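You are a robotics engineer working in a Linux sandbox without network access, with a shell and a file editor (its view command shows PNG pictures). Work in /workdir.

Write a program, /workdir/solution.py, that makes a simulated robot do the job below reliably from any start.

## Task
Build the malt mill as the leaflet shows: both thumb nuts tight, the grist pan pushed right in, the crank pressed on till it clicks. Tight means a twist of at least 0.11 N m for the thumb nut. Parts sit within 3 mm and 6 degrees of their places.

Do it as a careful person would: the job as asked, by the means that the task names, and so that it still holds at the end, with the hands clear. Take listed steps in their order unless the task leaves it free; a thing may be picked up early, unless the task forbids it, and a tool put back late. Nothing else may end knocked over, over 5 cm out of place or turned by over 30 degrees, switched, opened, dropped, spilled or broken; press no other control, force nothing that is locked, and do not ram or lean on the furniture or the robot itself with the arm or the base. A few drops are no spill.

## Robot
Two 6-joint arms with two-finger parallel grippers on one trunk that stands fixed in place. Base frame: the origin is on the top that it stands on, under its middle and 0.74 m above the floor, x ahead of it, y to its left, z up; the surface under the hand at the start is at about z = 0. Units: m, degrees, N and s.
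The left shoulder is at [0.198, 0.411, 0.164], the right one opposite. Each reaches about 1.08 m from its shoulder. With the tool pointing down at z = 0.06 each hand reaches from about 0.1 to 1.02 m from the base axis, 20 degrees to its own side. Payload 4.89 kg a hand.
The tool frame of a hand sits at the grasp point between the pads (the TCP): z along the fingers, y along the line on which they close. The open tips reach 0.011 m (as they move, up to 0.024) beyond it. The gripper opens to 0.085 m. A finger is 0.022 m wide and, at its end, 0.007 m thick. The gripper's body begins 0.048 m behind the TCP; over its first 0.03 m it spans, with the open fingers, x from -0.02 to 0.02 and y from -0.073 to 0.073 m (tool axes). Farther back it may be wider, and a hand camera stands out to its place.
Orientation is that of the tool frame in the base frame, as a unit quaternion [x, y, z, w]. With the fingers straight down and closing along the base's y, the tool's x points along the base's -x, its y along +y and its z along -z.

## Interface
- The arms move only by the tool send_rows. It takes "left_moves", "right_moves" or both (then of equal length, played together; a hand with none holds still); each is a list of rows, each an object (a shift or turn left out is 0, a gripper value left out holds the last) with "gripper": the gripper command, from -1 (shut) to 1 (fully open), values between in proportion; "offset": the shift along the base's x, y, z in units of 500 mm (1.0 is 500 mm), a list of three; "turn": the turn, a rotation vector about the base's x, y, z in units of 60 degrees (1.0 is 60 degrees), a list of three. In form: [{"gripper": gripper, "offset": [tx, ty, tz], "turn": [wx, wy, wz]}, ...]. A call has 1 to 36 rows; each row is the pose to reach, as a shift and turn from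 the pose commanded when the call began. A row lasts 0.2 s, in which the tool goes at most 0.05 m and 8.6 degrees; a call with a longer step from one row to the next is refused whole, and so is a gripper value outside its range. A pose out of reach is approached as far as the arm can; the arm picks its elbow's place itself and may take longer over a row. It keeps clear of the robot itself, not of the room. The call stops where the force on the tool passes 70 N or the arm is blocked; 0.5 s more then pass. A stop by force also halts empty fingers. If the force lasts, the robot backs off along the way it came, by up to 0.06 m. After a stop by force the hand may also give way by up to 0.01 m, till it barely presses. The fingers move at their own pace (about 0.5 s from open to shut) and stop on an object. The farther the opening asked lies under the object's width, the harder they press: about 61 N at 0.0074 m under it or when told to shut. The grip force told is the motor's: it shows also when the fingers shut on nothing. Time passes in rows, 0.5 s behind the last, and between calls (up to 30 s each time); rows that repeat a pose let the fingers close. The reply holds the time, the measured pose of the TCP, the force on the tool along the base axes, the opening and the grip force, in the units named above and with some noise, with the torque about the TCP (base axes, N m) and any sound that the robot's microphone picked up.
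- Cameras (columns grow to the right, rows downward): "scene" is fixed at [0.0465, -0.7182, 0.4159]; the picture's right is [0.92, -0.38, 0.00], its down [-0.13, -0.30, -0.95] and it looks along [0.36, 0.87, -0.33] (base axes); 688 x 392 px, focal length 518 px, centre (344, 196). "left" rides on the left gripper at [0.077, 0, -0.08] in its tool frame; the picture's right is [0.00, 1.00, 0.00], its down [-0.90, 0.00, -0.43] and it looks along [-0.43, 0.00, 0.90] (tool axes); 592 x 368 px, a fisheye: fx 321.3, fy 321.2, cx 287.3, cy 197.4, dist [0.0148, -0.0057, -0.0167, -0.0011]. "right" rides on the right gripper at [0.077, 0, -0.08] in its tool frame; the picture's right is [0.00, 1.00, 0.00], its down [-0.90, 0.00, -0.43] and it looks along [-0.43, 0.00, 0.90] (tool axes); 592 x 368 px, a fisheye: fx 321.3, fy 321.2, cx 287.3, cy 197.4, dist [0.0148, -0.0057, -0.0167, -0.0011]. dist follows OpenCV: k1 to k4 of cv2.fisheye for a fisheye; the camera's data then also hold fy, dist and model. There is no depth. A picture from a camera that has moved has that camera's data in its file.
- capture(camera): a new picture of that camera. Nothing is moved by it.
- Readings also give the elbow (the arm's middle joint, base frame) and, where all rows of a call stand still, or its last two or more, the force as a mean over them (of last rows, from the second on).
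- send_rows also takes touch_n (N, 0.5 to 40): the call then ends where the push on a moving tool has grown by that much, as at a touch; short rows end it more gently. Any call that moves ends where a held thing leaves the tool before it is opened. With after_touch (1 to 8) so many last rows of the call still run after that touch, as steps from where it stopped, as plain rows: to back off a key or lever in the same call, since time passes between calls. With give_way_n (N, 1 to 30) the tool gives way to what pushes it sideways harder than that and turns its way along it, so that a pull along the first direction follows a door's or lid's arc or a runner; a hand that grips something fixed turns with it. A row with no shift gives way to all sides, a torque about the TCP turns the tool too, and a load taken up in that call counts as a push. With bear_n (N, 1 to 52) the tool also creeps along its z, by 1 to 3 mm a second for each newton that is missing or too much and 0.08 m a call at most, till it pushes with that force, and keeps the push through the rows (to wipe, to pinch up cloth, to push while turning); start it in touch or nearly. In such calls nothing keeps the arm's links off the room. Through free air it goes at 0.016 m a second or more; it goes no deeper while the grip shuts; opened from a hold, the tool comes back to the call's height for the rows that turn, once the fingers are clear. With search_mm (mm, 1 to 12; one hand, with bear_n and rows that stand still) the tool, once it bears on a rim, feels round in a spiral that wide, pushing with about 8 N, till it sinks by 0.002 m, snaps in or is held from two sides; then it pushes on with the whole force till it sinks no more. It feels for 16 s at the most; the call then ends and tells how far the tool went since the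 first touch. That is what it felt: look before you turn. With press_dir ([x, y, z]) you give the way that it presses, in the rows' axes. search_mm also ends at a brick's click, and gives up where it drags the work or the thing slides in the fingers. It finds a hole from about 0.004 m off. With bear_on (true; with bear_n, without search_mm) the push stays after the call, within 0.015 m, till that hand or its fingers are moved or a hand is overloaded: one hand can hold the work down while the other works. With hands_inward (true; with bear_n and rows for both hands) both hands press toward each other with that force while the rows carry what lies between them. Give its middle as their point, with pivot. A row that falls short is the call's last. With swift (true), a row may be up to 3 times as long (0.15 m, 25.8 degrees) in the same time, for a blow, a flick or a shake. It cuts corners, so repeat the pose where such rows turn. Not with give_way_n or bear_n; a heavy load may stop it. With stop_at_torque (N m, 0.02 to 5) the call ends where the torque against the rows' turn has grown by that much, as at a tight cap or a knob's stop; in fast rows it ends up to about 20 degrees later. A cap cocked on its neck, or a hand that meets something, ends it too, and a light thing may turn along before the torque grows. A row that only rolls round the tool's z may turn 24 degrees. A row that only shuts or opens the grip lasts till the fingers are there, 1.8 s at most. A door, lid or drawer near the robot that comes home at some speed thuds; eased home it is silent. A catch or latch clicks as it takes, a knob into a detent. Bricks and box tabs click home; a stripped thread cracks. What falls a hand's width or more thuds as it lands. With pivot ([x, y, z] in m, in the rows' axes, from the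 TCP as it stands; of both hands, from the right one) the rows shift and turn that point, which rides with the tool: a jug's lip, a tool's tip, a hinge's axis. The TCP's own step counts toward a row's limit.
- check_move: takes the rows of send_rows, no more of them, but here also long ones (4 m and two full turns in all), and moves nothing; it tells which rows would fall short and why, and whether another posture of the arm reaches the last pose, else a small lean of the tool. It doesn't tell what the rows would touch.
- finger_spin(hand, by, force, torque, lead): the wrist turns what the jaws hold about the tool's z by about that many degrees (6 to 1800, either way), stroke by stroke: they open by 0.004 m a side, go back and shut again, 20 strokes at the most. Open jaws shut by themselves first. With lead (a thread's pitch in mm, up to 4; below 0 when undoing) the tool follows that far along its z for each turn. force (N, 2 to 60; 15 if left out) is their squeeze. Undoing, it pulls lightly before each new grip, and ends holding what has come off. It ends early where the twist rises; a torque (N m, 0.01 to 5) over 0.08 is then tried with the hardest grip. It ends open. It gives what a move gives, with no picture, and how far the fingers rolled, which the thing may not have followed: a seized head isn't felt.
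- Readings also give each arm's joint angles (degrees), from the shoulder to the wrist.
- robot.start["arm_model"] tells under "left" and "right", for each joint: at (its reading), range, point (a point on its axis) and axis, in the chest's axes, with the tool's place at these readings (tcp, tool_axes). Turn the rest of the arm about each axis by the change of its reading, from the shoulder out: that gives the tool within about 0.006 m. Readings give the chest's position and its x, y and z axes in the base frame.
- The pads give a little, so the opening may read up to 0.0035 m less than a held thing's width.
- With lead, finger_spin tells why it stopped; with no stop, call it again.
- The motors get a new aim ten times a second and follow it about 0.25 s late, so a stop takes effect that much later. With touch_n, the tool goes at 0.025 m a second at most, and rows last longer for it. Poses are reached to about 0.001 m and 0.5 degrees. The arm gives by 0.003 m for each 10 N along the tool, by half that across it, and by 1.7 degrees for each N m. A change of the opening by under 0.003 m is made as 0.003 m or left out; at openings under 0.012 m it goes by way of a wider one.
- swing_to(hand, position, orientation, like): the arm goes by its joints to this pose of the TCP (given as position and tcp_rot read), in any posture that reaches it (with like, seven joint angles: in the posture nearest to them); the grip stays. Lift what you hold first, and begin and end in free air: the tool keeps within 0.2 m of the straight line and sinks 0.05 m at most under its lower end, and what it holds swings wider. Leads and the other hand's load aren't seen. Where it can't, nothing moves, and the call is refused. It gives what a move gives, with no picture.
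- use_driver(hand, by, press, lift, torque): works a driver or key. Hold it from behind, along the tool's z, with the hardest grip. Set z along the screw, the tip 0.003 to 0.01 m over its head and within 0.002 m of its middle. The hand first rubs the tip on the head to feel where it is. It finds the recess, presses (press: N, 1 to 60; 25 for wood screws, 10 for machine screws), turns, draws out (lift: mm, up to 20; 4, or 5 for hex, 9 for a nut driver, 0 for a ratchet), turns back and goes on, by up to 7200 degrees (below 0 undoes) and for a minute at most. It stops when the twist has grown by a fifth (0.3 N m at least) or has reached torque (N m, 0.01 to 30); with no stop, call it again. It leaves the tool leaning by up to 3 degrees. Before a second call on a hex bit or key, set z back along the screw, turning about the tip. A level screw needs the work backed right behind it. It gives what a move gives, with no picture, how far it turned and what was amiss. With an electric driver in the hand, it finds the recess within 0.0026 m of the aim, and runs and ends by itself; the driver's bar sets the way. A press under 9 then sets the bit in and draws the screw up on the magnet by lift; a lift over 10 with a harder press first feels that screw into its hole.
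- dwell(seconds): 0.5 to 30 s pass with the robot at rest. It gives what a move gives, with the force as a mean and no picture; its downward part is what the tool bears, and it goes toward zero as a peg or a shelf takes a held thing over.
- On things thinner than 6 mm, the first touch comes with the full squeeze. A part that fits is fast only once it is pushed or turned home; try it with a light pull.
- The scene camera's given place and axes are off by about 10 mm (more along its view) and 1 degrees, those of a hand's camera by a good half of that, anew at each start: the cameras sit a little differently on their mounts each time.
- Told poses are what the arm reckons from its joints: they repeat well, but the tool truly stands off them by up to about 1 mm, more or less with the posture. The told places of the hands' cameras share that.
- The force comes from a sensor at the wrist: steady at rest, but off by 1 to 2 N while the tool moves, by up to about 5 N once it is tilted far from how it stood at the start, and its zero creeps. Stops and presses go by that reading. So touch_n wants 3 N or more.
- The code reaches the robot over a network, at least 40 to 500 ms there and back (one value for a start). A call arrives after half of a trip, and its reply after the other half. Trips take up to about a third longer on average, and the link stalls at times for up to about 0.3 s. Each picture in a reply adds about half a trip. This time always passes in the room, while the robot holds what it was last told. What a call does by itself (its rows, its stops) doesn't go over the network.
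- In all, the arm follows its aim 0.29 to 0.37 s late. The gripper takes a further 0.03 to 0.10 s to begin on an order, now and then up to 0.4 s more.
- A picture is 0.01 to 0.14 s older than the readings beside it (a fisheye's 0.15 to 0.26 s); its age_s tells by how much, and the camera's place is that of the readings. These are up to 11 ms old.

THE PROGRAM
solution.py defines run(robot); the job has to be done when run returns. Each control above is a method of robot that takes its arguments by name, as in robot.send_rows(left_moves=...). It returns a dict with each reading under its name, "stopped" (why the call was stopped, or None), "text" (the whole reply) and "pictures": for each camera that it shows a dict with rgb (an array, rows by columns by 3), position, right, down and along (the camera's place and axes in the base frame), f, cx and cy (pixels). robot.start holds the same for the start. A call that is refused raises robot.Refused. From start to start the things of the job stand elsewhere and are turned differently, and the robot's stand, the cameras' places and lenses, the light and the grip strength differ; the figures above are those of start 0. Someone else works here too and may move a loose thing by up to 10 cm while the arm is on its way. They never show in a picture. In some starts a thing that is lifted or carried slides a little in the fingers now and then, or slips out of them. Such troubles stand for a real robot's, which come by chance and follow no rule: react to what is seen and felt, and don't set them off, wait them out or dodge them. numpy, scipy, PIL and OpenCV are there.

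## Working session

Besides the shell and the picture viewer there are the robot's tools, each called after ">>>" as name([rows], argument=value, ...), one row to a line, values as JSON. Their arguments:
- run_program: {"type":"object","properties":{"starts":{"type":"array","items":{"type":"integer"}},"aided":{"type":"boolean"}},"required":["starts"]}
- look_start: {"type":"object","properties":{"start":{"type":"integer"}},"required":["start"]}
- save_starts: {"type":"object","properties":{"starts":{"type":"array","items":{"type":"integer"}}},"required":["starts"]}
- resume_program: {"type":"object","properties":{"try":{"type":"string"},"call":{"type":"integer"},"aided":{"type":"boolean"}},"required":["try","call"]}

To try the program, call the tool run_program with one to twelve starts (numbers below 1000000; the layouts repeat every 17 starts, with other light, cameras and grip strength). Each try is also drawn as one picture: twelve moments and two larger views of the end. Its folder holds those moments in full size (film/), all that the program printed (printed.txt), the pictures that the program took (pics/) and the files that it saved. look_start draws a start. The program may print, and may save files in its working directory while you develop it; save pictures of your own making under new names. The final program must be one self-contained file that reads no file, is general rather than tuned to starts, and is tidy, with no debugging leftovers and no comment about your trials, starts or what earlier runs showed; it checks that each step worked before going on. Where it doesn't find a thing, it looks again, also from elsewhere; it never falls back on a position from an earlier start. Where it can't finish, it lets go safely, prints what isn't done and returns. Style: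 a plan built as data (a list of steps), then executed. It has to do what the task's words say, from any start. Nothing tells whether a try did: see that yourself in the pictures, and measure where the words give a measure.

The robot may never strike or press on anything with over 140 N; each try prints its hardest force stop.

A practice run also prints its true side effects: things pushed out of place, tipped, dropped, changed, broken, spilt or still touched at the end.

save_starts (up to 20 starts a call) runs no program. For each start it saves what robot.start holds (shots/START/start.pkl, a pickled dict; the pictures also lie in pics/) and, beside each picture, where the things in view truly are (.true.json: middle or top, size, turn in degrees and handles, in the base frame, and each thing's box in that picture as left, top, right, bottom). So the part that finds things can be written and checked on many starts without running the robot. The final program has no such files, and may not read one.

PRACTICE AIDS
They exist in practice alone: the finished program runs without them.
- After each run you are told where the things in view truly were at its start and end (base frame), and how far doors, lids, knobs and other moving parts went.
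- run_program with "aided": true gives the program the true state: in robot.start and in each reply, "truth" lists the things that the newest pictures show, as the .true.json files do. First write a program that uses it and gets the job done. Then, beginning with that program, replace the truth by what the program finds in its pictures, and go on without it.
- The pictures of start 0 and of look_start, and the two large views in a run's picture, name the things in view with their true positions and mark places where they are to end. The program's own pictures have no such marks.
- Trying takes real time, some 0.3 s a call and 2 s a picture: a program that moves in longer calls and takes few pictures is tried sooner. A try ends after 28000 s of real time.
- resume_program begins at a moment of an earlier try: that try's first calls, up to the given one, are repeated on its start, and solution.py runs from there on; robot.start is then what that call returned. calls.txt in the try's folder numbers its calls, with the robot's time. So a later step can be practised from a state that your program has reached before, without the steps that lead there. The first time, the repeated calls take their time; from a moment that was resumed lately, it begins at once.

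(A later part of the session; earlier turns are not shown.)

```bash
cd /workdir && cat src/k_job.py
```

```text
# ---------------------------------------------------------------- the job

TRIES = 12
SEATED = 2.5 * MM
NUT_TORQUE, NUT_PITCH = 0.16, 1.0


class Job:
    def __init__(self, robot):
        self.bench = Bench()
        self.rig = Rig(robot, self.bench)
        self.lookout, self.planner = Lookout(self.rig), Planner(self.rig, self.bench)

    def persist(self, name, attempt):
        """Repeats an attempt till it says that it is done; tells whether it came to that."""
        self.planner.failed, setback = [], None
        for _ in range(TRIES):
            try:
                note("==", name, checkpoint(self, name, setback))
                if setback:
                    self.recover(setback)
                    setback = None
                if attempt():
                    return True
            except Setback as trouble:
                print(f"{name}: {trouble}")
                note("SETBACK", trouble)
                setback = trouble
        return False

    def recover(self, setback):
        """Gets the hands clear and empty, and finds again what was lost."""
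        for hand in HANDS:
            if self.rig.held[hand]:
                self.put_down_anywhere(hand)
            self.get_clear(hand)
        if isinstance(setback, Lost) and setback.kind == "frame":
            self.lookout.find_frame()
        elif isinstance(setback, Lost):
            self.lookout.look_for(setback.kind, setback.place)

    def get_clear(self, hand):
        """Draws a hand that stands close to something straight back or up, whichever leaves more room."""
        rig, here = self.rig, self.rig.tool(hand)
        if rig.clearance(hand, rig.joints(hand))[0] < 0.01:
            ways = [straight(here, pose) for pose in (here @ RETREAT, shift(0, 0, LIFT) @ here)]
            rig.line(hand, max(ways, key=lambda way: rig.clearance(hand, rig.arms[hand].solve(way)).sum())[-1], touch_n=10)

    def finish(self):
        for hand in HANDS:
            try:
                if self.rig.held[hand]:
                    self.put_down_anywhere(hand)
                self.get_clear(hand)
                if not self.rig.parked(hand):
                    self.rig.travel(hand, PARKINGS[0])
            except Setback as trouble:
                print(f"The {hand} arm stays where it is: {trouble}")

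    # -------- what an attempt does

    def survey(self):
        self.lookout.survey()
        return True

    def place_frame(self):
        frame, transfer = self.bench.frame, self.planner.frame_move()
        if transfer and transfer.part is not frame:
            self.lookout.inspect(transfer.part)
            transfer = self.planner.frame_move()
        if transfer and transfer.part is frame:
            try:
                self.slide_frame(transfer)
            except Setback as trouble:
                self.planner.failed.append(transfer)
                raise Lost(str(trouble), "frame", frame.middle)
            self.lookout.find_frame()
        elif transfer:
            self.move(transfer)
        return transfer is None

    def advance(self, step):
        """Makes the next transfer that a step needs; tells whether the step is done."""
        bench, planner = self.bench, self.planner
        parts = [part for part in bench.loose if part.kind == step.kind]
        if not parts:
            raise Lost(f"no {step.kind} is in sight", step.kind, bench.frame.middle)
        if len(parts) > 1:
            parts.sort(key=lambda part: getattr(planner.direct(step, part), "cost", np.inf))
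        self.lookout.inspect(parts[0])
        transfer = planner.choose(step, parts[0])
        if transfer.part is not parts[0]:
            self.lookout.inspect(transfer.part)
            transfer = planner.choose(step, parts[0])
        self.move(transfer)
        return transfer.step is not None

    def move(self, transfer):
        step, hand = transfer.step, transfer.hand
        note("transfer", transfer.part.kind, hand, step and step.name, transfer.cost, "tilt", tilt(transfer.source @ transfer.grasp.tool), tilt(transfer.target @ transfer.grasp.tool))
        try:
            self.take(transfer, step.lift * MM if step else LIFT)
            if step:
                self.mount(transfer)
            else:
                self.put_down(hand, transfer.target)
        except Slip as slip:
            self.rig.held[hand] = None
            raise Lost(str(slip), transfer.part.kind, self.rig.tool(hand)[:3, 3])
        except Setback:
            self.planner.failed.append(transfer)
            raise

    # -------- taking and putting down

    def grasp(self, transfer):
        """Closes the hand on a part after a last look at it, and gives the part as it sits in the tool's frame."""
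        rig, hand, part, grasp = self.rig, transfer.hand, transfer.part, transfer.grasp
        others, seen = self.bench.things(part), part.at(transfer.source)
        goal = seen.pose @ grasp.tool
        rig.make_way(hand, [goal, goal @ BACK_OFF, transfer.target @ grasp.tool])
        rig.reach(hand, goal @ BACK_OFF, opening(grasp.width))
        view = rig.capture(hand)
        seen = fit(seen, [view], flat_play(seen, 3, 0 if part.kind == "thumb nut" and seen.pose[2, 2] > 0.9 else 3), others)
        note("seen", show(inv(transfer.source) @ seen.pose), support(seen, [view], others), fill(seen, [view]))
        if support(seen, [view], others) < 0.7 * least_support(part.kind):
            raise Setback(f"the {part.kind} doesn't lie as it did")
        goal = seen.pose @ grasp.tool
        rig.line(hand, goal @ RETREAT)
        try:
            rig.line(hand, goal, step=0.005, touch_n=7)
            rig.grip(hand, 0)
            if abs(rig.gap(hand) - grasp.width) > 3.5 * MM:
                raise Setback(f"the fingers didn't close on the {part.kind} as they should")
        except Setback:
            rig.grip(hand, opening(grasp.width))
            rig.line(hand, rig.tool(hand) @ BACK_OFF)
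            raise
        view = rig.capture(hand)
        seen = refine(seen, [view], flat_play(seen, 1, 2), others)
        note("held", show(grasp.tool @ inv(view.tool) @ seen.pose), support(seen, [view], others), "gap", rig.gap(hand) * 1e3, grasp.width * 1e3)
        return seen.at(inv(view.tool) @ seen.pose)

    def take(self, transfer, lift):
        rig, hand = self.rig, transfer.hand
        rig.held[hand] = self.grasp(transfer)
        self.bench.loose.remove(transfer.part)
        if lift:
            rig.line(hand, shift(0, 0, lift) @ rig.tool(hand), step=0.008)

    def let_go(self, hand, gap=None):
        """Opens the hand and draws it back; gives the part where it was let go."""
        rig = self.rig
        part, rig.held[hand] = rig.held[hand].at(rig.tool(hand) @ rig.held[hand].pose), None
        rig.grip(hand, gap or letting_go(rig.gap(hand)))
        rig.line(hand, rig.tool(hand) @ RETREAT, step=0.008)
        return part

    def put_down(self, hand, target):
        rig = self.rig
        rig.reach(hand, shift(0, 0, LIFT) @ target @ inv(rig.held[hand].pose))
        self.watch_load(hand, rig.capture(hand))
        goal, idle = target @ inv(rig.held[hand].pose), rig.force(hand)
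        rig.line(hand, shift(0, 0, 0.012) @ goal)
        rig.feel(hand, shift(0, 0, -0.003) @ goal, 3)
        rig.ease(hand, idle)
        part = self.let_go(hand, opening(rig.gap(hand)))
        self.bench.loose.append(part.at(shift(0, 0, target[2, 3] - part.pose[2, 3]) @ part.pose))

    def put_down_anywhere(self, hand):
        rig, part = self.rig, self.rig.held[hand]
        try:
            self.put_down(hand, self.planner.resting_place(hand, part))
        except Slip:
            rig.held[hand] = None

    def slide_frame(self, transfer):
        """Drags the frame over the table; the hand bears only a part of its weight."""
        rig, hand, frame = self.rig, transfer.hand, self.bench.frame
        held = self.grasp(transfer)
        try:
            rig.send(hand, [shift(0, 0, SKIM) @ rig.tool(hand)])
            goal = transfer.target @ inv(held.pose)
            goal[2, 3] = rig.tool(hand)[2, 3]
            rig.line(hand, goal, step=0.005, touch_n=20)
        finally:
            frame.pose = self.lookout.on_table(rig.tool(hand) @ held.pose @ inv(transfer.source) @ frame.pose)
            rig.grip(hand, opening(transfer.grasp.width))
            rig.line(hand, rig.tool(hand) @ BACK_OFF)

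    def watch_load(self, hand, view):
        """Follows a part that has slid in the fingers; gives it as it stands in the view."""
        held = self.rig.held[hand].at(view.tool @ self.rig.held[hand].pose)
        still = refine(held, [view], play(view.tool, (0.2, 0.2, 0.2), (0.3, 0.3, 0.3)))
        slid = fit(held, [view], play(view.tool, (4, 0.2, 7), (0.3, 10, 0.3)))
        note("load", show(inv(view.tool) @ slid.pose @ inv(held.pose) @ view.tool), support(held, [view]), support(still, [view]), support(slid, [view]))
        if support(slid, [view]) > 1.4 * support(still, [view]):
            held = slid
            self.rig.held[hand] = held.at(inv(view.tool) @ held.pose)
        return held

    # -------- mounting

    def mount(self, transfer):
        """Brings the held part to its entry, lets the step's action put it home, and checks that it is there."""
        rig, bench, step, hand = self.rig, self.bench, transfer.step, transfer.hand
        seated = at_seat(step, bench.frame.scale)
        turned = seated.pose.copy()
        turned[:3, :3] = bench.frame.pose[:3, :3].T @ transfer.target[:3, :3]

        def home():
            """The tool's pose with the part in its seat, after a new look at the part and the frame."""
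            view = rig.capture(hand)
            self.lookout.track_frame([view], [self.watch_load(hand, view)])
            return bench.frame.pose @ turned @ inv(rig.held[hand].pose)

        entry = shift(self.planner.entry(step))
        if step.lift:
            rig.reach(hand, shift(0, 0, step.lift * MM) @ entry @ bench.frame.pose @ turned @ inv(rig.held[hand].pose))
            rig.line(hand, shift(0, 0, 0.006) @ entry @ home(), step=0.008)
        getattr(self, step.action)(step, hand, home)
        self.check(step, hand, seated)

    def short_of(self, hand, goal, direction):
        note("off", (self.bench.frame.pose[:3, :3].T @ (self.rig.tool(hand) - goal)[:3, 3] * 1e3).round(2))
        return (goal - self.rig.tool(hand))[:3, 3] @ direction

    def lead_in(self, step, hand, home, enough, push=10):
        """Feels the part in from its entry till it is short of its seat by no more than enough; gives the goal
        and the idle force. Where it stands on a rim, the hand searches for the hole, or backs off and looks again."""
        rig = self.rig
        for _ in range(3):
            goal, entry = home(), self.planner.entry(step)
            rig.line(hand, shift(entry) @ goal)
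            idle, inward = rig.force(hand), -unit(entry)
            rig.feel(hand, shift(0.004 * inward) @ goal, 5)
            if self.short_of(hand, goal, inward) > enough:
                rig.press(hand, inward, push, search_mm=3)
            if self.short_of(hand, goal, inward) <= enough:
                return goal, idle
            rig.ease(hand, idle)
            rig.line(hand, shift(entry - 0.006 * inward) @ goal, step=0.005)
        raise Setback("it doesn't go in")

    def insert(self, step, hand, home):
        _, idle = self.lead_in(step, hand, home, SEATED + step.drop * MM)
        self.rig.ease(hand, idle)
        self.let_go(hand)

    def screw(self, step, hand, home):
        rig = self.rig
        goal, idle = self.lead_in(step, hand, home, 8.5 * MM, 6)
        rig.press(hand, -Z, 6, search_mm=2)
        rig.ease(hand, idle)
        nut, rig.held[hand] = rig.held[hand], None
        for _ in range(12):
            reply = rig.call("finger_spin", hand=hand, by=360, force=15, torque=NUT_TORQUE, lead=NUT_PITCH)
            if reply["stopped"]:
                break
        short = self.short_of(hand, goal, -Z)
        rig.line(hand, rig.tool(hand) @ RETREAT, step=0.008)
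        if "torque" not in str(reply["stopped"]):
            self.bench.loose.append(nut.at(shift(0, 0, 0.005) @ goal @ nut.pose))
            raise Setback(f"the nut didn't come tight: {reply['stopped'] or 'it keeps turning'}")

    def press(self, step, hand, home):
        """Presses the crank on till it clicks, while the other hand backs the frame."""
        rig, helper = self.rig, other(hand)
        inward, goal = -unit(self.planner.entry(step)), home()
        cost, backstop = self.planner.backstop(hand, goal)
        if not np.isfinite(cost):
            raise Setback("the other hand can't back the frame")
        rig.reach(helper, shift(0.012 * inward) @ backstop, 0.0)
        try:
            rig.feel(helper, shift(-0.016 * inward) @ backstop, 4)
            rig.heard = ""
            goal, idle = self.lead_in(step, hand, home, 8 * MM, 8)
            for force in (8, 14, 20, 27, 35, 43, 52):
                if "snap" not in rig.heard and "click" not in rig.heard:
                    rig.press(hand, inward, force)
            self.short_of(hand, goal, inward)
            rig.ease(hand, idle)
            if "snap" not in rig.heard and "click" not in rig.heard:
                rig.line(hand, shift(self.planner.entry(step) - 0.006 * inward) @ goal, step=0.005)
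                raise Setback("the crank didn't click")
        finally:
            rig.line(helper, shift(0.025 * inward) @ rig.tool(helper))
        self.let_go(hand, 0.02)
        rig.call("dwell", seconds=4)

    def slide(self, step, hand, home):
        """Slides the pan in just above the frame's base, as far as it goes, and sets it down."""
        rig, goal, entry = self.rig, home(), self.planner.entry(step)
        inward, raised = self.bench.frame.pose[:3, 1], shift(0, 0, entry[2])
        rig.line(hand, shift(entry) @ goal)
        idle = rig.force(hand)
        for force in (4, 8):
            rig.feel(hand, shift(0.005 * step.final * inward) @ raised @ goal, force)
            if self.short_of(hand, goal, inward) < SEATED:
                break
        else:
            rig.line(hand, shift(entry) @ goal, step=0.008)
            if not step.lift:
                self.bench.loose.append(self.let_go(hand))
            raise Setback("the pan doesn't go in")
        rig.ease(hand, idle)
        rig.feel(hand, shift(0, 0, -2 * entry[2]) @ rig.tool(hand), 3)
        rig.ease(hand, idle)
        self.let_go(hand)

    def check(self, step, hand, seated):
        """Looks whether the part sits in its place, from more sides if that is in doubt."""
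        bench, lookout = self.bench, self.lookout
        views = [self.rig.capture(hand)]
        for more in ((), (0.2, 0.2)):
            views += lookout.look_round(bench.placed(seated).middle, more, 35, subjects=bench.assembly())
            lookout.track_frame(views, [bench.placed(seated)])
            seen, share = lookout.seated(bench.placed(seated), views)
            off = np.linalg.norm(seen.middle - bench.placed(seated).middle)
            if share > least_support(step.kind) and off < SEATED:
                break
        else:
            note("NOT SEATED")
        if step.final:
            bench.mounted[step.name] = seated
        else:
            bench.loose.append(seen)


def run(robot):
    job = Job(robot)
    tasks = [("finding the parts", job.survey), ("making room round the frame", job.place_frame)]
    tasks += [(step.name, partial(job.advance, step)) for step in PLAN]
    undone = list(itertools.dropwhile(lambda task: job.persist(*task), tasks))
    job.finish()
    print("Not done: " + ", ".join(name for name, _ in undone) if undone else "The malt mill is built.")
```

```bash
cd /workdir && cat src/b_shape.py src/c_parts.py src/h_finding.py
```

```text
# ---------------------------------------------------------------- edge models

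def box(x, y, z):
    return np.array(list(itertools.product(x, y, z)), float)


def prism(axis, outline, ends):
    """An outline in the two other coordinates, drawn out along an axis (0, 1 or 2)."""
    return np.vstack([np.insert(np.asarray(outline, float), axis, end, 1) for end in ends])


def circle(axis, at, radius, centre=(0, 0), sides=24):
    angle = (np.arange(sides) + 0.5) * 2 * np.pi / sides
    return prism(axis, np.c_[np.cos(angle), np.sin(angle)] * radius + centre, [at])


def lathe(axis, profile, centre=(0, 0), sides=24):
    """A round convex piece from (place along the axis, radius) pairs."""
    return np.vstack([circle(axis, at, radius, centre, sides) for at, radius in profile])


def mirrored(pieces, *axes):
    for axis in axes:
        pieces = pieces + [piece * np.where(np.arange(3) == axis, -1, 1) for piece in pieces]
    return pieces


class Shape:
    """A union of convex pieces with points along the edges that a camera can see on it.

    Marks are closed outlines drawn on a face, each with that face's normal."""

    def __init__(self, pieces, marks=(), step=2.0):
        self.corners = np.vstack(list(pieces) + [outline for outline, _ in marks]) * MM
        planes, edges, first = [], [], 0
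        for piece in pieces:
            hull = ConvexHull(piece * MM)
            normals = hull.equations[:, :3]
            planes.append(hull.equations[np.unique(hull.equations.round(6), axis=0, return_index=True)[1]])
            for face, others in enumerate(hull.neighbors):
                for k, other in enumerate(others):
                    bend = normals[face] @ normals[other]
                    if other > face and bend < 0.9999:
                        a, b = np.delete(hull.simplices[face], k) + first
                        edges.append((a, b, normals[face], normals[other], bend > 0.85, False))
            first += len(piece)
        for outline, normal in marks:
            edges += [(first + k, first + (k + 1) % len(outline), normal, normal, False, True)
                      for k in range(len(outline))]
            first += len(outline)
        self.planes = np.vstack(planes)
        self.starts = np.cumsum([0] + [len(p) for p in planes[:-1]])
        self.bounds = np.array([(piece.min(0), piece.max(0)) for piece in pieces]) * MM
        self.middle = (self.corners.min(0) + self.corners.max(0)) / 2
        self.radius = np.linalg.norm(self.corners - self.middle, axis=1).max()

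        a, b, normal_a, normal_b, smooth, drawn = (np.array(column) for column in zip(*edges))
        length = np.linalg.norm(self.corners[b] - self.corners[a], axis=1) / MM
        count = np.maximum(1, (length / step).round().astype(int))
        edge = np.repeat(np.arange(len(a)), count)
        share = np.concatenate([(np.arange(n) + 0.5) / n for n in count])[:, None]
        points = self.corners[a[edge]] * (1 - share) + self.corners[b[edge]] * share
        along = unit(self.corners[b] - self.corners[a])[edge]
        owner = np.searchsorted(np.cumsum([len(piece) for piece in pieces]), a[edge], "right")
        self.cores = [(piece.mean(0) + piece[::len(piece) // 8 + 1]) / 2 * MM for piece in pieces]
        self.outlines = [np.r_[piece * MM, points[owner == k]] for k, piece in enumerate(pieces)]
        angle = (np.arange(24) + 0.5) * np.pi / 12
        ring = (normal_a[edge][:, None] * np.cos(angle)[:, None]
                + np.cross(along, normal_a[edge])[:, None] * np.sin(angle)[:, None])
        filled = (self.distance((points[:, None] + 0.1 * MM * ring).reshape(-1, 3)) < 0).reshape(-1, 24).sum(1)
        real = drawn[edge] | np.where(smooth[edge], filled <= 12, (abs(filled - 12) > 1) & (filled < 23))
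        edge = edge[real]
        self.points, self.along = points[real], along[real]
        self.ends, self.share = (a[edge], b[edge]), share[real]
        self.normals, self.smooth = (normal_a[edge], normal_b[edge]), smooth[edge]
        self.weight, self.step = np.minimum(1, (length / count / step)[edge]), step

    def distance(self, points):
        """A close lower bound of how far the points lie off the shape; below zero within it."""
        by_faces = np.maximum.reduceat(points @ self.planes[:, :3].T + self.planes[:, 3], self.starts, 1)
        beyond = np.maximum(self.bounds[:, 0] - points[:, None], points[:, None] - self.bounds[:, 1])
        by_bounds = np.linalg.norm(np.maximum(beyond, 0), axis=2)
        return np.where(by_bounds > 0, np.maximum(by_faces, by_bounds), by_faces).min(1)

    def hides(self, points, eye, margin):
        """Which of the points the shape, grown by the margin, hides from the eye."""
        near = points @ self.planes[:, :3].T + self.planes[:, 3] - margin
        far = eye @ self.planes[:, :3].T + self.planes[:, 3] - margin
        cut = near / (near - far + 1e-15)
        enter = np.maximum.reduceat(np.where(near >= far, cut, 0), self.starts, 1)
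        leave = np.minimum.reduceat(np.where(near < far, cut, 1), self.starts, 1)
        return (np.maximum(enter, 0) < np.minimum(leave, 1)).any(1)

    def seen_from(self, eye, most=None):
        a, b = (np.einsum("ij,ij->i", eye - self.points, normal) > 0 for normal in self.normals)
        index = np.flatnonzero(np.where(self.smooth, a != b, a | b))
        if most:
            index = index[::len(index) // most + 1]
        return index[~self.hides(self.points[index], eye, -0.03 * MM)]


@dataclass(eq=False)
class Body:
    """A shape at a pose and a scale, and a margin to be kept from it."""
    shape: Shape
    pose: np.ndarray
    scale: float = 1.0
    kind: str = ""
    margin: float = 0.0

    def at(self, pose):
        return replace(self, pose=pose)

    def local(self, points):
        return apply(inv(self.pose), points) / self.scale

    def world(self, points):
        return apply(self.pose, np.asarray(points, float) * self.scale)

    @property
    def middle(self):
        return self.world(self.shape.middle)

    @property
    def radius(self):
        return self.shape.radius * self.scale

    def clearance(self, centres, radii):
        """How far each of the spheres stays off the body; 0.05 stands for anything more."""
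        gaps, radii = np.full(radii.shape, 0.05), radii + self.margin
        near = np.linalg.norm(centres - self.middle, axis=-1) - radii < self.radius + 0.05
        if near.any():
            gaps[near] = np.minimum(0.05, self.shape.distance(self.local(centres[near])) * self.scale - radii[near])
        return gaps

    def hides(self, points, eye, margin):
        sight = unit(points - eye)
        off = np.linalg.norm(np.cross(self.middle - eye, sight), axis=1)
        hidden = off < self.radius + margin
        if hidden.any():
            hidden[hidden] = self.shape.hides(self.local(points[hidden]), self.local(eye), margin)
        return hidden


# ---------------------------------------------------------------- the mill's parts

def frame_shape():
    cheek = [box((46.8, 68), (-48.4, 48.4), (17.5, 79)), box((46.8, 49.4), (-48.4, 48.4), (79, 86.1)),
             box((65.5, 68), (-48.4, 48.4), (79, 86.1)), box((49.4, 65.5), (-5.1, 5.1), (79, 89.2)),
             *mirrored([box((49.4, 65.5), (25.1, 48.4), (79, 89.2))], 1),
             lathe(2, [(89.2, 2.8), (126.7, 2.8), (128.4, 2)], (57.4, 0), 16)]
    rail = [box((-46.8, 46.8), (30.2, 42.7), (71.1, 82.3)), box((-46.8, 46.8), (37.1, 42.7), (82.3, 88.8))]
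    base = [box((-77.5, 77.5), (-72.6, 72.6), (2.4, 17.5)), box((-46.4, 46.4), (54.8, 64), (17.5, 36.4))]
    return Shape(base + mirrored(cheek, 0) + mirrored(rail, 1), step=3.5)


def bearing_shape():
    prong = prism(0, [(5.35, 11.5), (9.7, 11.5), (9.7, 33), (7.6, 33), (5.35, 28.4)], (-7.7, 7.7))
    return Shape([box((-7.7, 7.7), (-9.7, 9.7), (0, 11.5))] + mirrored([prong], 1), step=1.5)


def roller_shape(*more):
    return Shape([lathe(0, [(-43.7, 14.6), (43.7, 14.6)]), lathe(0, [(-48.2, 6.8), (48.2, 6.8)], sides=16),
                  lathe(0, [(-66.8, 4), (66.8, 4)], sides=16), *more], step=2.5)


def bar_shape():
    return Shape([box((-7.8, 7.8), (-27, 27), (10.8, 20.1))] + mirrored([box((-7.8, 7.8), (10.5, 19.7), (0, 10.8))], 1),
                 [(circle(2, 20.1, 3.65, sides=12), Z), (circle(2, 10.8, 3.65, sides=12), -Z)], step=2.0)


def nut_shape():
    return Shape([lathe(2, [(4.4, 10.4), (16.4, 10.4)]), lathe(2, [(0, 6.6), (4.4, 6.6)], sides=16)],
                 [(circle(2, 16.4, 3, sides=12), Z), (circle(2, 0, 3, sides=12), -Z)], step=1.5)


def crank_shape():
    return Shape([lathe(0, [(0, 10.7), (20.2, 10.7)]), box((14.6, 19.7), (-6.3, 6.3), (-73.6, 0)),
                  lathe(0, [(19.7, 7.2), (23.8, 10.3), (68.1, 10.3), (72.6, 7.6)], (0, -66.1))], step=2.5)


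def hopper_shape():
    side = prism(0, [(-35.3, 29.4), (35.3, 29.4), (64.1, 101.8), (-64.1, 101.8)], (42, 44.8))
    slope = prism(0, [(8, 31.9), (11.6, 31.9), (64.1, 101.8), (60.5, 101.8)], (-42, 42))
    return Shape(mirrored([side], 0) + mirrored([slope, box((-42, 42), (32.6, 35.3), (0, 32.8))], 1), step=4.0)


def pan_shape():
    corner = prism(2, [(43.3, 48), (41.1, 48), (38, 50.8), (38, 53.2), (41.8, 51.8)], (0, 40.9))
    return Shape([box((-41.1, 41.1), (-50.8, 50.8), (0, 3)), box((-6.8, 6.8), (-74.9, -53.2), (14, 33))]
                 + mirrored([box((41.1, 43.3), (-48, 48), (0, 40.9))], 0)
                 + mirrored([box((-38, 38), (50.8, 53.2), (0, 40.9))], 1) + mirrored([corner], 0, 1), step=4.0)


def leaflet_shape():
    return Shape([prism(0, [(0, 0), (157, 273), (159, 272), (2, 0)], (-215, 215))], step=6.0)


def mast_shape():
    return Shape([lathe(2, [(-15, 54), (85, 54)], sides=12), box((-105, 74), (-31, 31), (85, 108)),
                  np.vstack([circle(2, 100, 28, (-5, 0), 8), circle(2, 1200, 34, (-215, 0), 8)])], step=50)


SHAFT_END = lathe(0, [(66.8, 4), (93, 4)], sides=16)
SHAPES = {"frame": frame_shape(), "bearing": bearing_shape(), "idle roller": roller_shape(),
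          "drive roller": roller_shape(SHAFT_END), "keeper bar": bar_shape(), "thumb nut": nut_shape(),
          "crank": crank_shape(), "hopper": hopper_shape(), "pan": pan_shape(), "leaflet": leaflet_shape()}

COUNTS = {"hopper": 1, "pan": 1, "crank": 1, "drive roller": 1, "idle roller": 1, "keeper bar": 2, "bearing": 4, "thumb nut": 2}
CRADLE = Shape([box((-39, 39), (-54, 54), (-20.5, -9.5))], step=20)
DRIVE_SHAFT = Shape([SHAFT_END], step=1.0)


@dataclass(frozen=True)
class Rest:
    """A way for a part to lie: turned about its x and y, on a support of that height (mm). It looks the same
    again after a turn by the period, and takes so many flips to stand as it is mounted. It is rare if the part
    has a support of its own elsewhere."""
    kind: str
    about_x: float = 0
    about_y: float = 0
    period: float = 360
    flips: int = 0
    support: float = 0
    rare: bool = False

    def body(self, place, yaw, scale):
        shape, lying = SHAPES[self.kind], turn(X, self.about_x) @ turn(Y, self.about_y)
        height = (self.support * MM - apply(lying, shape.corners)[:, 2].min()) * scale
        middle = apply(lying, shape.middle) * scale
        return Body(shape, shift(place) @ turn(Z, yaw) @ shift(-middle[0], -middle[1], height) @ lying, scale, self.kind)


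RESTS = [Rest("frame"), Rest("leaflet"),
         Rest("bearing", period=180), Rest("bearing", 90, flips=1), Rest("bearing", 0, 90, flips=1),
         Rest("bearing", 180, period=180, flips=2),
         Rest("idle roller", period=180, rare=True), Rest("idle roller", period=180, support=6),
         Rest("drive roller", rare=True), Rest("drive roller", support=6),
         Rest("keeper bar", period=180), Rest("keeper bar", 0, 90, flips=1), Rest("keeper bar", 180, period=180, flips=2),
         Rest("thumb nut", period=1), Rest("thumb nut", 90, flips=1), Rest("thumb nut", 180, period=1, flips=2),
         Rest("crank", 90), Rest("crank", -90),
         Rest("hopper", period=180), Rest("hopper", 0, 90, flips=1), Rest("hopper", 105.8, flips=1),
         Rest("hopper", 180, period=180, flips=2),
         Rest("pan"), Rest("pan", 0, 90, flips=1), Rest("pan", 0, -90, flips=1), Rest("pan", -90, flips=1),
         Rest("pan", 180, flips=2)]


# ---------------------------------------------------------------- finding things on the table

CELL = 0.003
LEVELS = np.array([4, 10, 19, 29, 42, 62, 85]) * MM
GRID = np.dstack(np.meshgrid(np.arange(-0.15, 0.9, CELL), np.arange(-0.84, 0.84, CELL), indexing="ij"))


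def least_support(kind):
    """The rollers are so shiny that few of their edges show."""
    return 0.15 if "roller" in kind else 0.25


def evidence(body, views, others):
    return support(body, views, others) * (0.5 + fill(body, views)) / 1.5


def within(area, point):
    return area[tuple(np.clip(((point[:2] - GRID[0, 0]) / CELL).round().astype(int), 0, np.array(area.shape) - 1))]


def footprint(body):
    """The body's outline on the table, in millimetres."""
    return cv2.convexHull((body.world(body.shape.corners)[:, :2] / MM).astype(np.float32))


def overlap(a, b):
    """Whether two bodies claim the same part of the table."""
    small, large = sorted((footprint(a), footprint(b)), key=cv2.contourArea)
    spots = (small.mean(0) + small[:, 0]) / 2
    return np.mean([cv2.pointPolygonTest(large, spot.tolist(), False) > 0 for spot in spots]) > 0.6


def cells_under(body, margin):
    """Which cells of the grid lie under a body or within the margin of it."""
    cells = np.zeros(GRID.shape[:2], np.uint8)
    outline = ((footprint(body) * MM - GRID[0, 0]) / CELL)[..., ::-1].round().astype(np.int32)
    cv2.fillConvexPoly(cells, outline, 1)
    return cv2.polylines(cells, [outline], True, 1, round(2 * margin / CELL)) > 0


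@cache
def stencil(rest):
    """Spots (x, y, level) that a part covers as seen from anywhere above, and spots around it that it doesn't."""
    body, random = rest.body((0, 0, 0), 0, 1.0), np.random.default_rng(0)
    corners = body.world(body.shape.corners)
    margin = 0.011 + 0.1 * body.radius
    spots = random.uniform(corners.min(0)[:2] - margin, corners.max(0)[:2] + margin, (2500, 2))
    level = random.choice(np.flatnonzero(LEVELS < corners[:, 2].max()), len(spots))
    points = np.c_[spots, LEVELS[level]]
    sights = [Z] + [apply(turn(Z, bearing), [0.6, 0, 1]) for bearing in range(0, 360, 60)]
    covered = sum(body.hides(points - sight * points[:, 2:], 2 * sight, 0) for sight in sights)
    spots = np.c_[spots, level]
    return spots[covered == len(sights)][:60], spots[covered <= 1][:60]


class Chart:
    """For spots at some levels above the table: how much they stand out from it, over all views that show them."""

    def __init__(self, views, table, known=()):
        self.views, self.table, self.known = views, table, list(known)
        odd, seen = np.zeros((2, len(LEVELS), *GRID.shape[:2]), np.float32)
        for view in views:
            unhidden = view.unhidden(known)
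            maps = np.dstack([view.oddness * unhidden, unhidden])
            for level, height in enumerate(LEVELS):
                points = np.dstack([GRID[::2, ::2], np.full(GRID[::2, ::2].shape[:2], table + height)])
                nearness = (0.3 / np.linalg.norm(points - view.eye, axis=2)) ** 2
                fields = cv2.pyrUp(np.dstack([view.project(points), nearness]).astype(np.float32))
                fields = fields[:GRID.shape[0], :GRID.shape[1]]
                found = cv2.remap(maps, fields[..., 0], fields[..., 1], cv2.INTER_LINEAR)
                odd[level] += found[..., 0] * np.minimum(fields[..., 2], 1)
                seen[level] += found[..., 1] * np.minimum(fields[..., 2], 1)
        self.odd = (odd + 0.01) / (seen + 0.03)
        self.seen = seen[0] > 0.15

    def bare_table(self):
        """The largest patch of cells that show nothing but the table."""
        bare = cv2.morphologyEx(((self.odd[0] < 0.3) & self.seen).astype(np.uint8), cv2.MORPH_OPEN, np.ones((5, 5)))
        _, labels, sizes, _ = cv2.connectedComponentsWithStats(bare)
        return labels == 1 + sizes[1:, cv2.CC_STAT_AREA].argmax()

    def matches(self, rest, scale, area):
        """The best places for a part lying in that way: for each, the bodies that fit there about equally well."""
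        inside, outside = stencil(rest)
        radius = SHAPES[rest.kind].radius
        anchor = inside[np.linalg.norm(inside[:, :2] - inside[:, :2].mean(0), axis=1).argmin()]
        spots = np.r_[inside, outside]
        weights = np.r_[np.full(len(inside), 1 / len(inside)), np.full(len(outside), -1 / len(outside))]
        stride = 1 + (radius > 0.07) + (radius > 0.2)
        cells = np.argwhere(((self.odd[int(anchor[2])] > 0.5) & area)[::stride, ::stride]) * stride
        if not len(cells):
            return
        step = np.clip(np.degrees(0.008 / radius), 4, 22.5)
        yaws = np.linspace(0, rest.period, int(np.ceil(rest.period / step)), endpoint=False)
        border = int(2 * radius / CELL) + 10
        odd = np.pad(self.odd, ((0, 0), (border, border), (border, border)), constant_values=0.5)
        base = np.ravel_multi_index((0, *(cells + border).T), odd.shape)
        scores = np.zeros((len(yaws), len(cells)))
        for k, yaw in enumerate(yaws):
            offsets = ((spots[:, :2] - anchor[:2]) @ turn(Z, yaw)[:2, :2].T * scale / CELL).round()
            offsets = (spots[:, 2] * odd[0].size + offsets @ [odd.shape[2], 1]).astype(int)
            scores[k] = odd.ravel()[base[:, None] + offsets] @ weights
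        for _ in range(4 if radius > 0.04 else 10):
            best = scores.max()
            if best < 0.28:
                return
            near = np.flatnonzero(np.linalg.norm(cells - cells[scores.max(0).argmax()], axis=1) * CELL < min(0.8 * radius, 0.04))
            by_yaw, where = scores[:, near].max(1), near[scores[:, near].argmax(1)]
            peak = (by_yaw >= np.maximum(np.roll(by_yaw, 1), np.roll(by_yaw, -1))) | (radius < 0.025)
            places = [np.r_[GRID[tuple(cells[cell])] - turn(Z, yaw)[:2, :2] @ anchor[:2] * scale, self.table]
                      for cell, yaw in zip(where, yaws)]
            yield [rest.body(places[k], yaws[k], scale) for k in np.flatnonzero(peak & (by_yaw > best - 0.17))], step
            scores[:, near] = 0

    def rims(self, rest, scale, area):
        """Like matches, for a round part on the foot plates, by its edges alone."""
        found = []
        for place in GRID[::8, ::8][(area & self.seen & (off_plate(GRID) < 0.02))[::8, ::8]]:
            body = rest.body(np.r_[place, self.table], 0, scale)
            views = self.best_views(body, 3)
            body = search(body, views, flat_play(body, 13, 0), self.known, 800)
            found.append((support(body, views, self.known), body))
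        return [([body], 0) for share, body in sorted(found, key=lambda option: -option[0])[:4] if share > 0.25]

    def best_views(self, body, count):
        def worth(view):
            points = body.world(body.shape.points[::len(body.shape.points) // 40 + 1])
            shown = view.shows(points)
            for other in self.known:
                shown &= ~other.hides(points, view.eye, 0)
            return shown.mean() ** 2 / max(np.linalg.norm(body.middle - view.eye), 0.2)

        worths = np.array([worth(view) for view in self.views])
        return [self.views[k] for k in np.argsort(-worths)[:count] if worths[k] > 0.3 * worths.max() > 0]

    def candidates(self, rest, scale, area, rough=False, thorough=True):
        """Bodies lying in that way, each with its evidence."""
        rims = self.rims(rest, scale, area) if thorough and rest.period == 1 and not rest.flips else []
        for bodies, step in [*self.matches(rest, scale, area), *rims]:
            views = self.best_views(bodies[0], 1 if rough else 3)
            slack = 2 + 8 * rough + 0.12 * bodies[0].radius / MM

            def freedom(body):
                return play(shift(body.middle), (slack, slack, 0), (0, 0, (9 + 0.3 * step) * (rest.period > 1)), 0.06 * rough)

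            if len(bodies) > 3:
                bodies = [search(body, views[:1], freedom(body), self.known, 400) for body in bodies]
                bodies = sorted(bodies, key=lambda body: -support(body, views, self.known))[:3]
            for body in bodies:
                body = search(body, views, freedom(body), self.known, int(300 * slack))
                body = fit(body, views, 0.3 * freedom(body), self.known)
                share = evidence(body, views, self.known)
                note("candidate", rest.kind, rest.about_x, rest.about_y, (body.middle * 1e3).round(), share, fill(body, views))
                if rough or fill(body, views) > 0.3 and within(area, body.middle):
                    yield share, body

    def find(self, wanted, scale, area, rough=False):
        """Up to so many bodies of each kind: first all that are beyond doubt, then the likeliest for the rest."""
        found = []
        for flips, sure in ((0, True), (2, True), (2, False)):
            for kind, count in wanted.items():
                missing = count - sum(body.kind == kind for body in found)
                rests = [rest for rest in RESTS if rest.kind == kind and rest.flips <= flips and missing]
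                options = [(share * 0.85 ** (rest.flips + 3 * rest.rare), share, body)
                           for rest in rests for share, body in self.candidates(rest, scale, area, rough, not sure)]
                for _, share, body in sorted(options, key=lambda option: -option[0]):
                    enough = least_support(kind) * (1.45 if sure else 0.88)
                    if missing and share > enough and not any(overlap(body, other) for other in self.known):
                        found.append(body)
                        self.known.append(body)
                        missing, area = missing - 1, area & ~cells_under(body, 0.0045)
        return found
```

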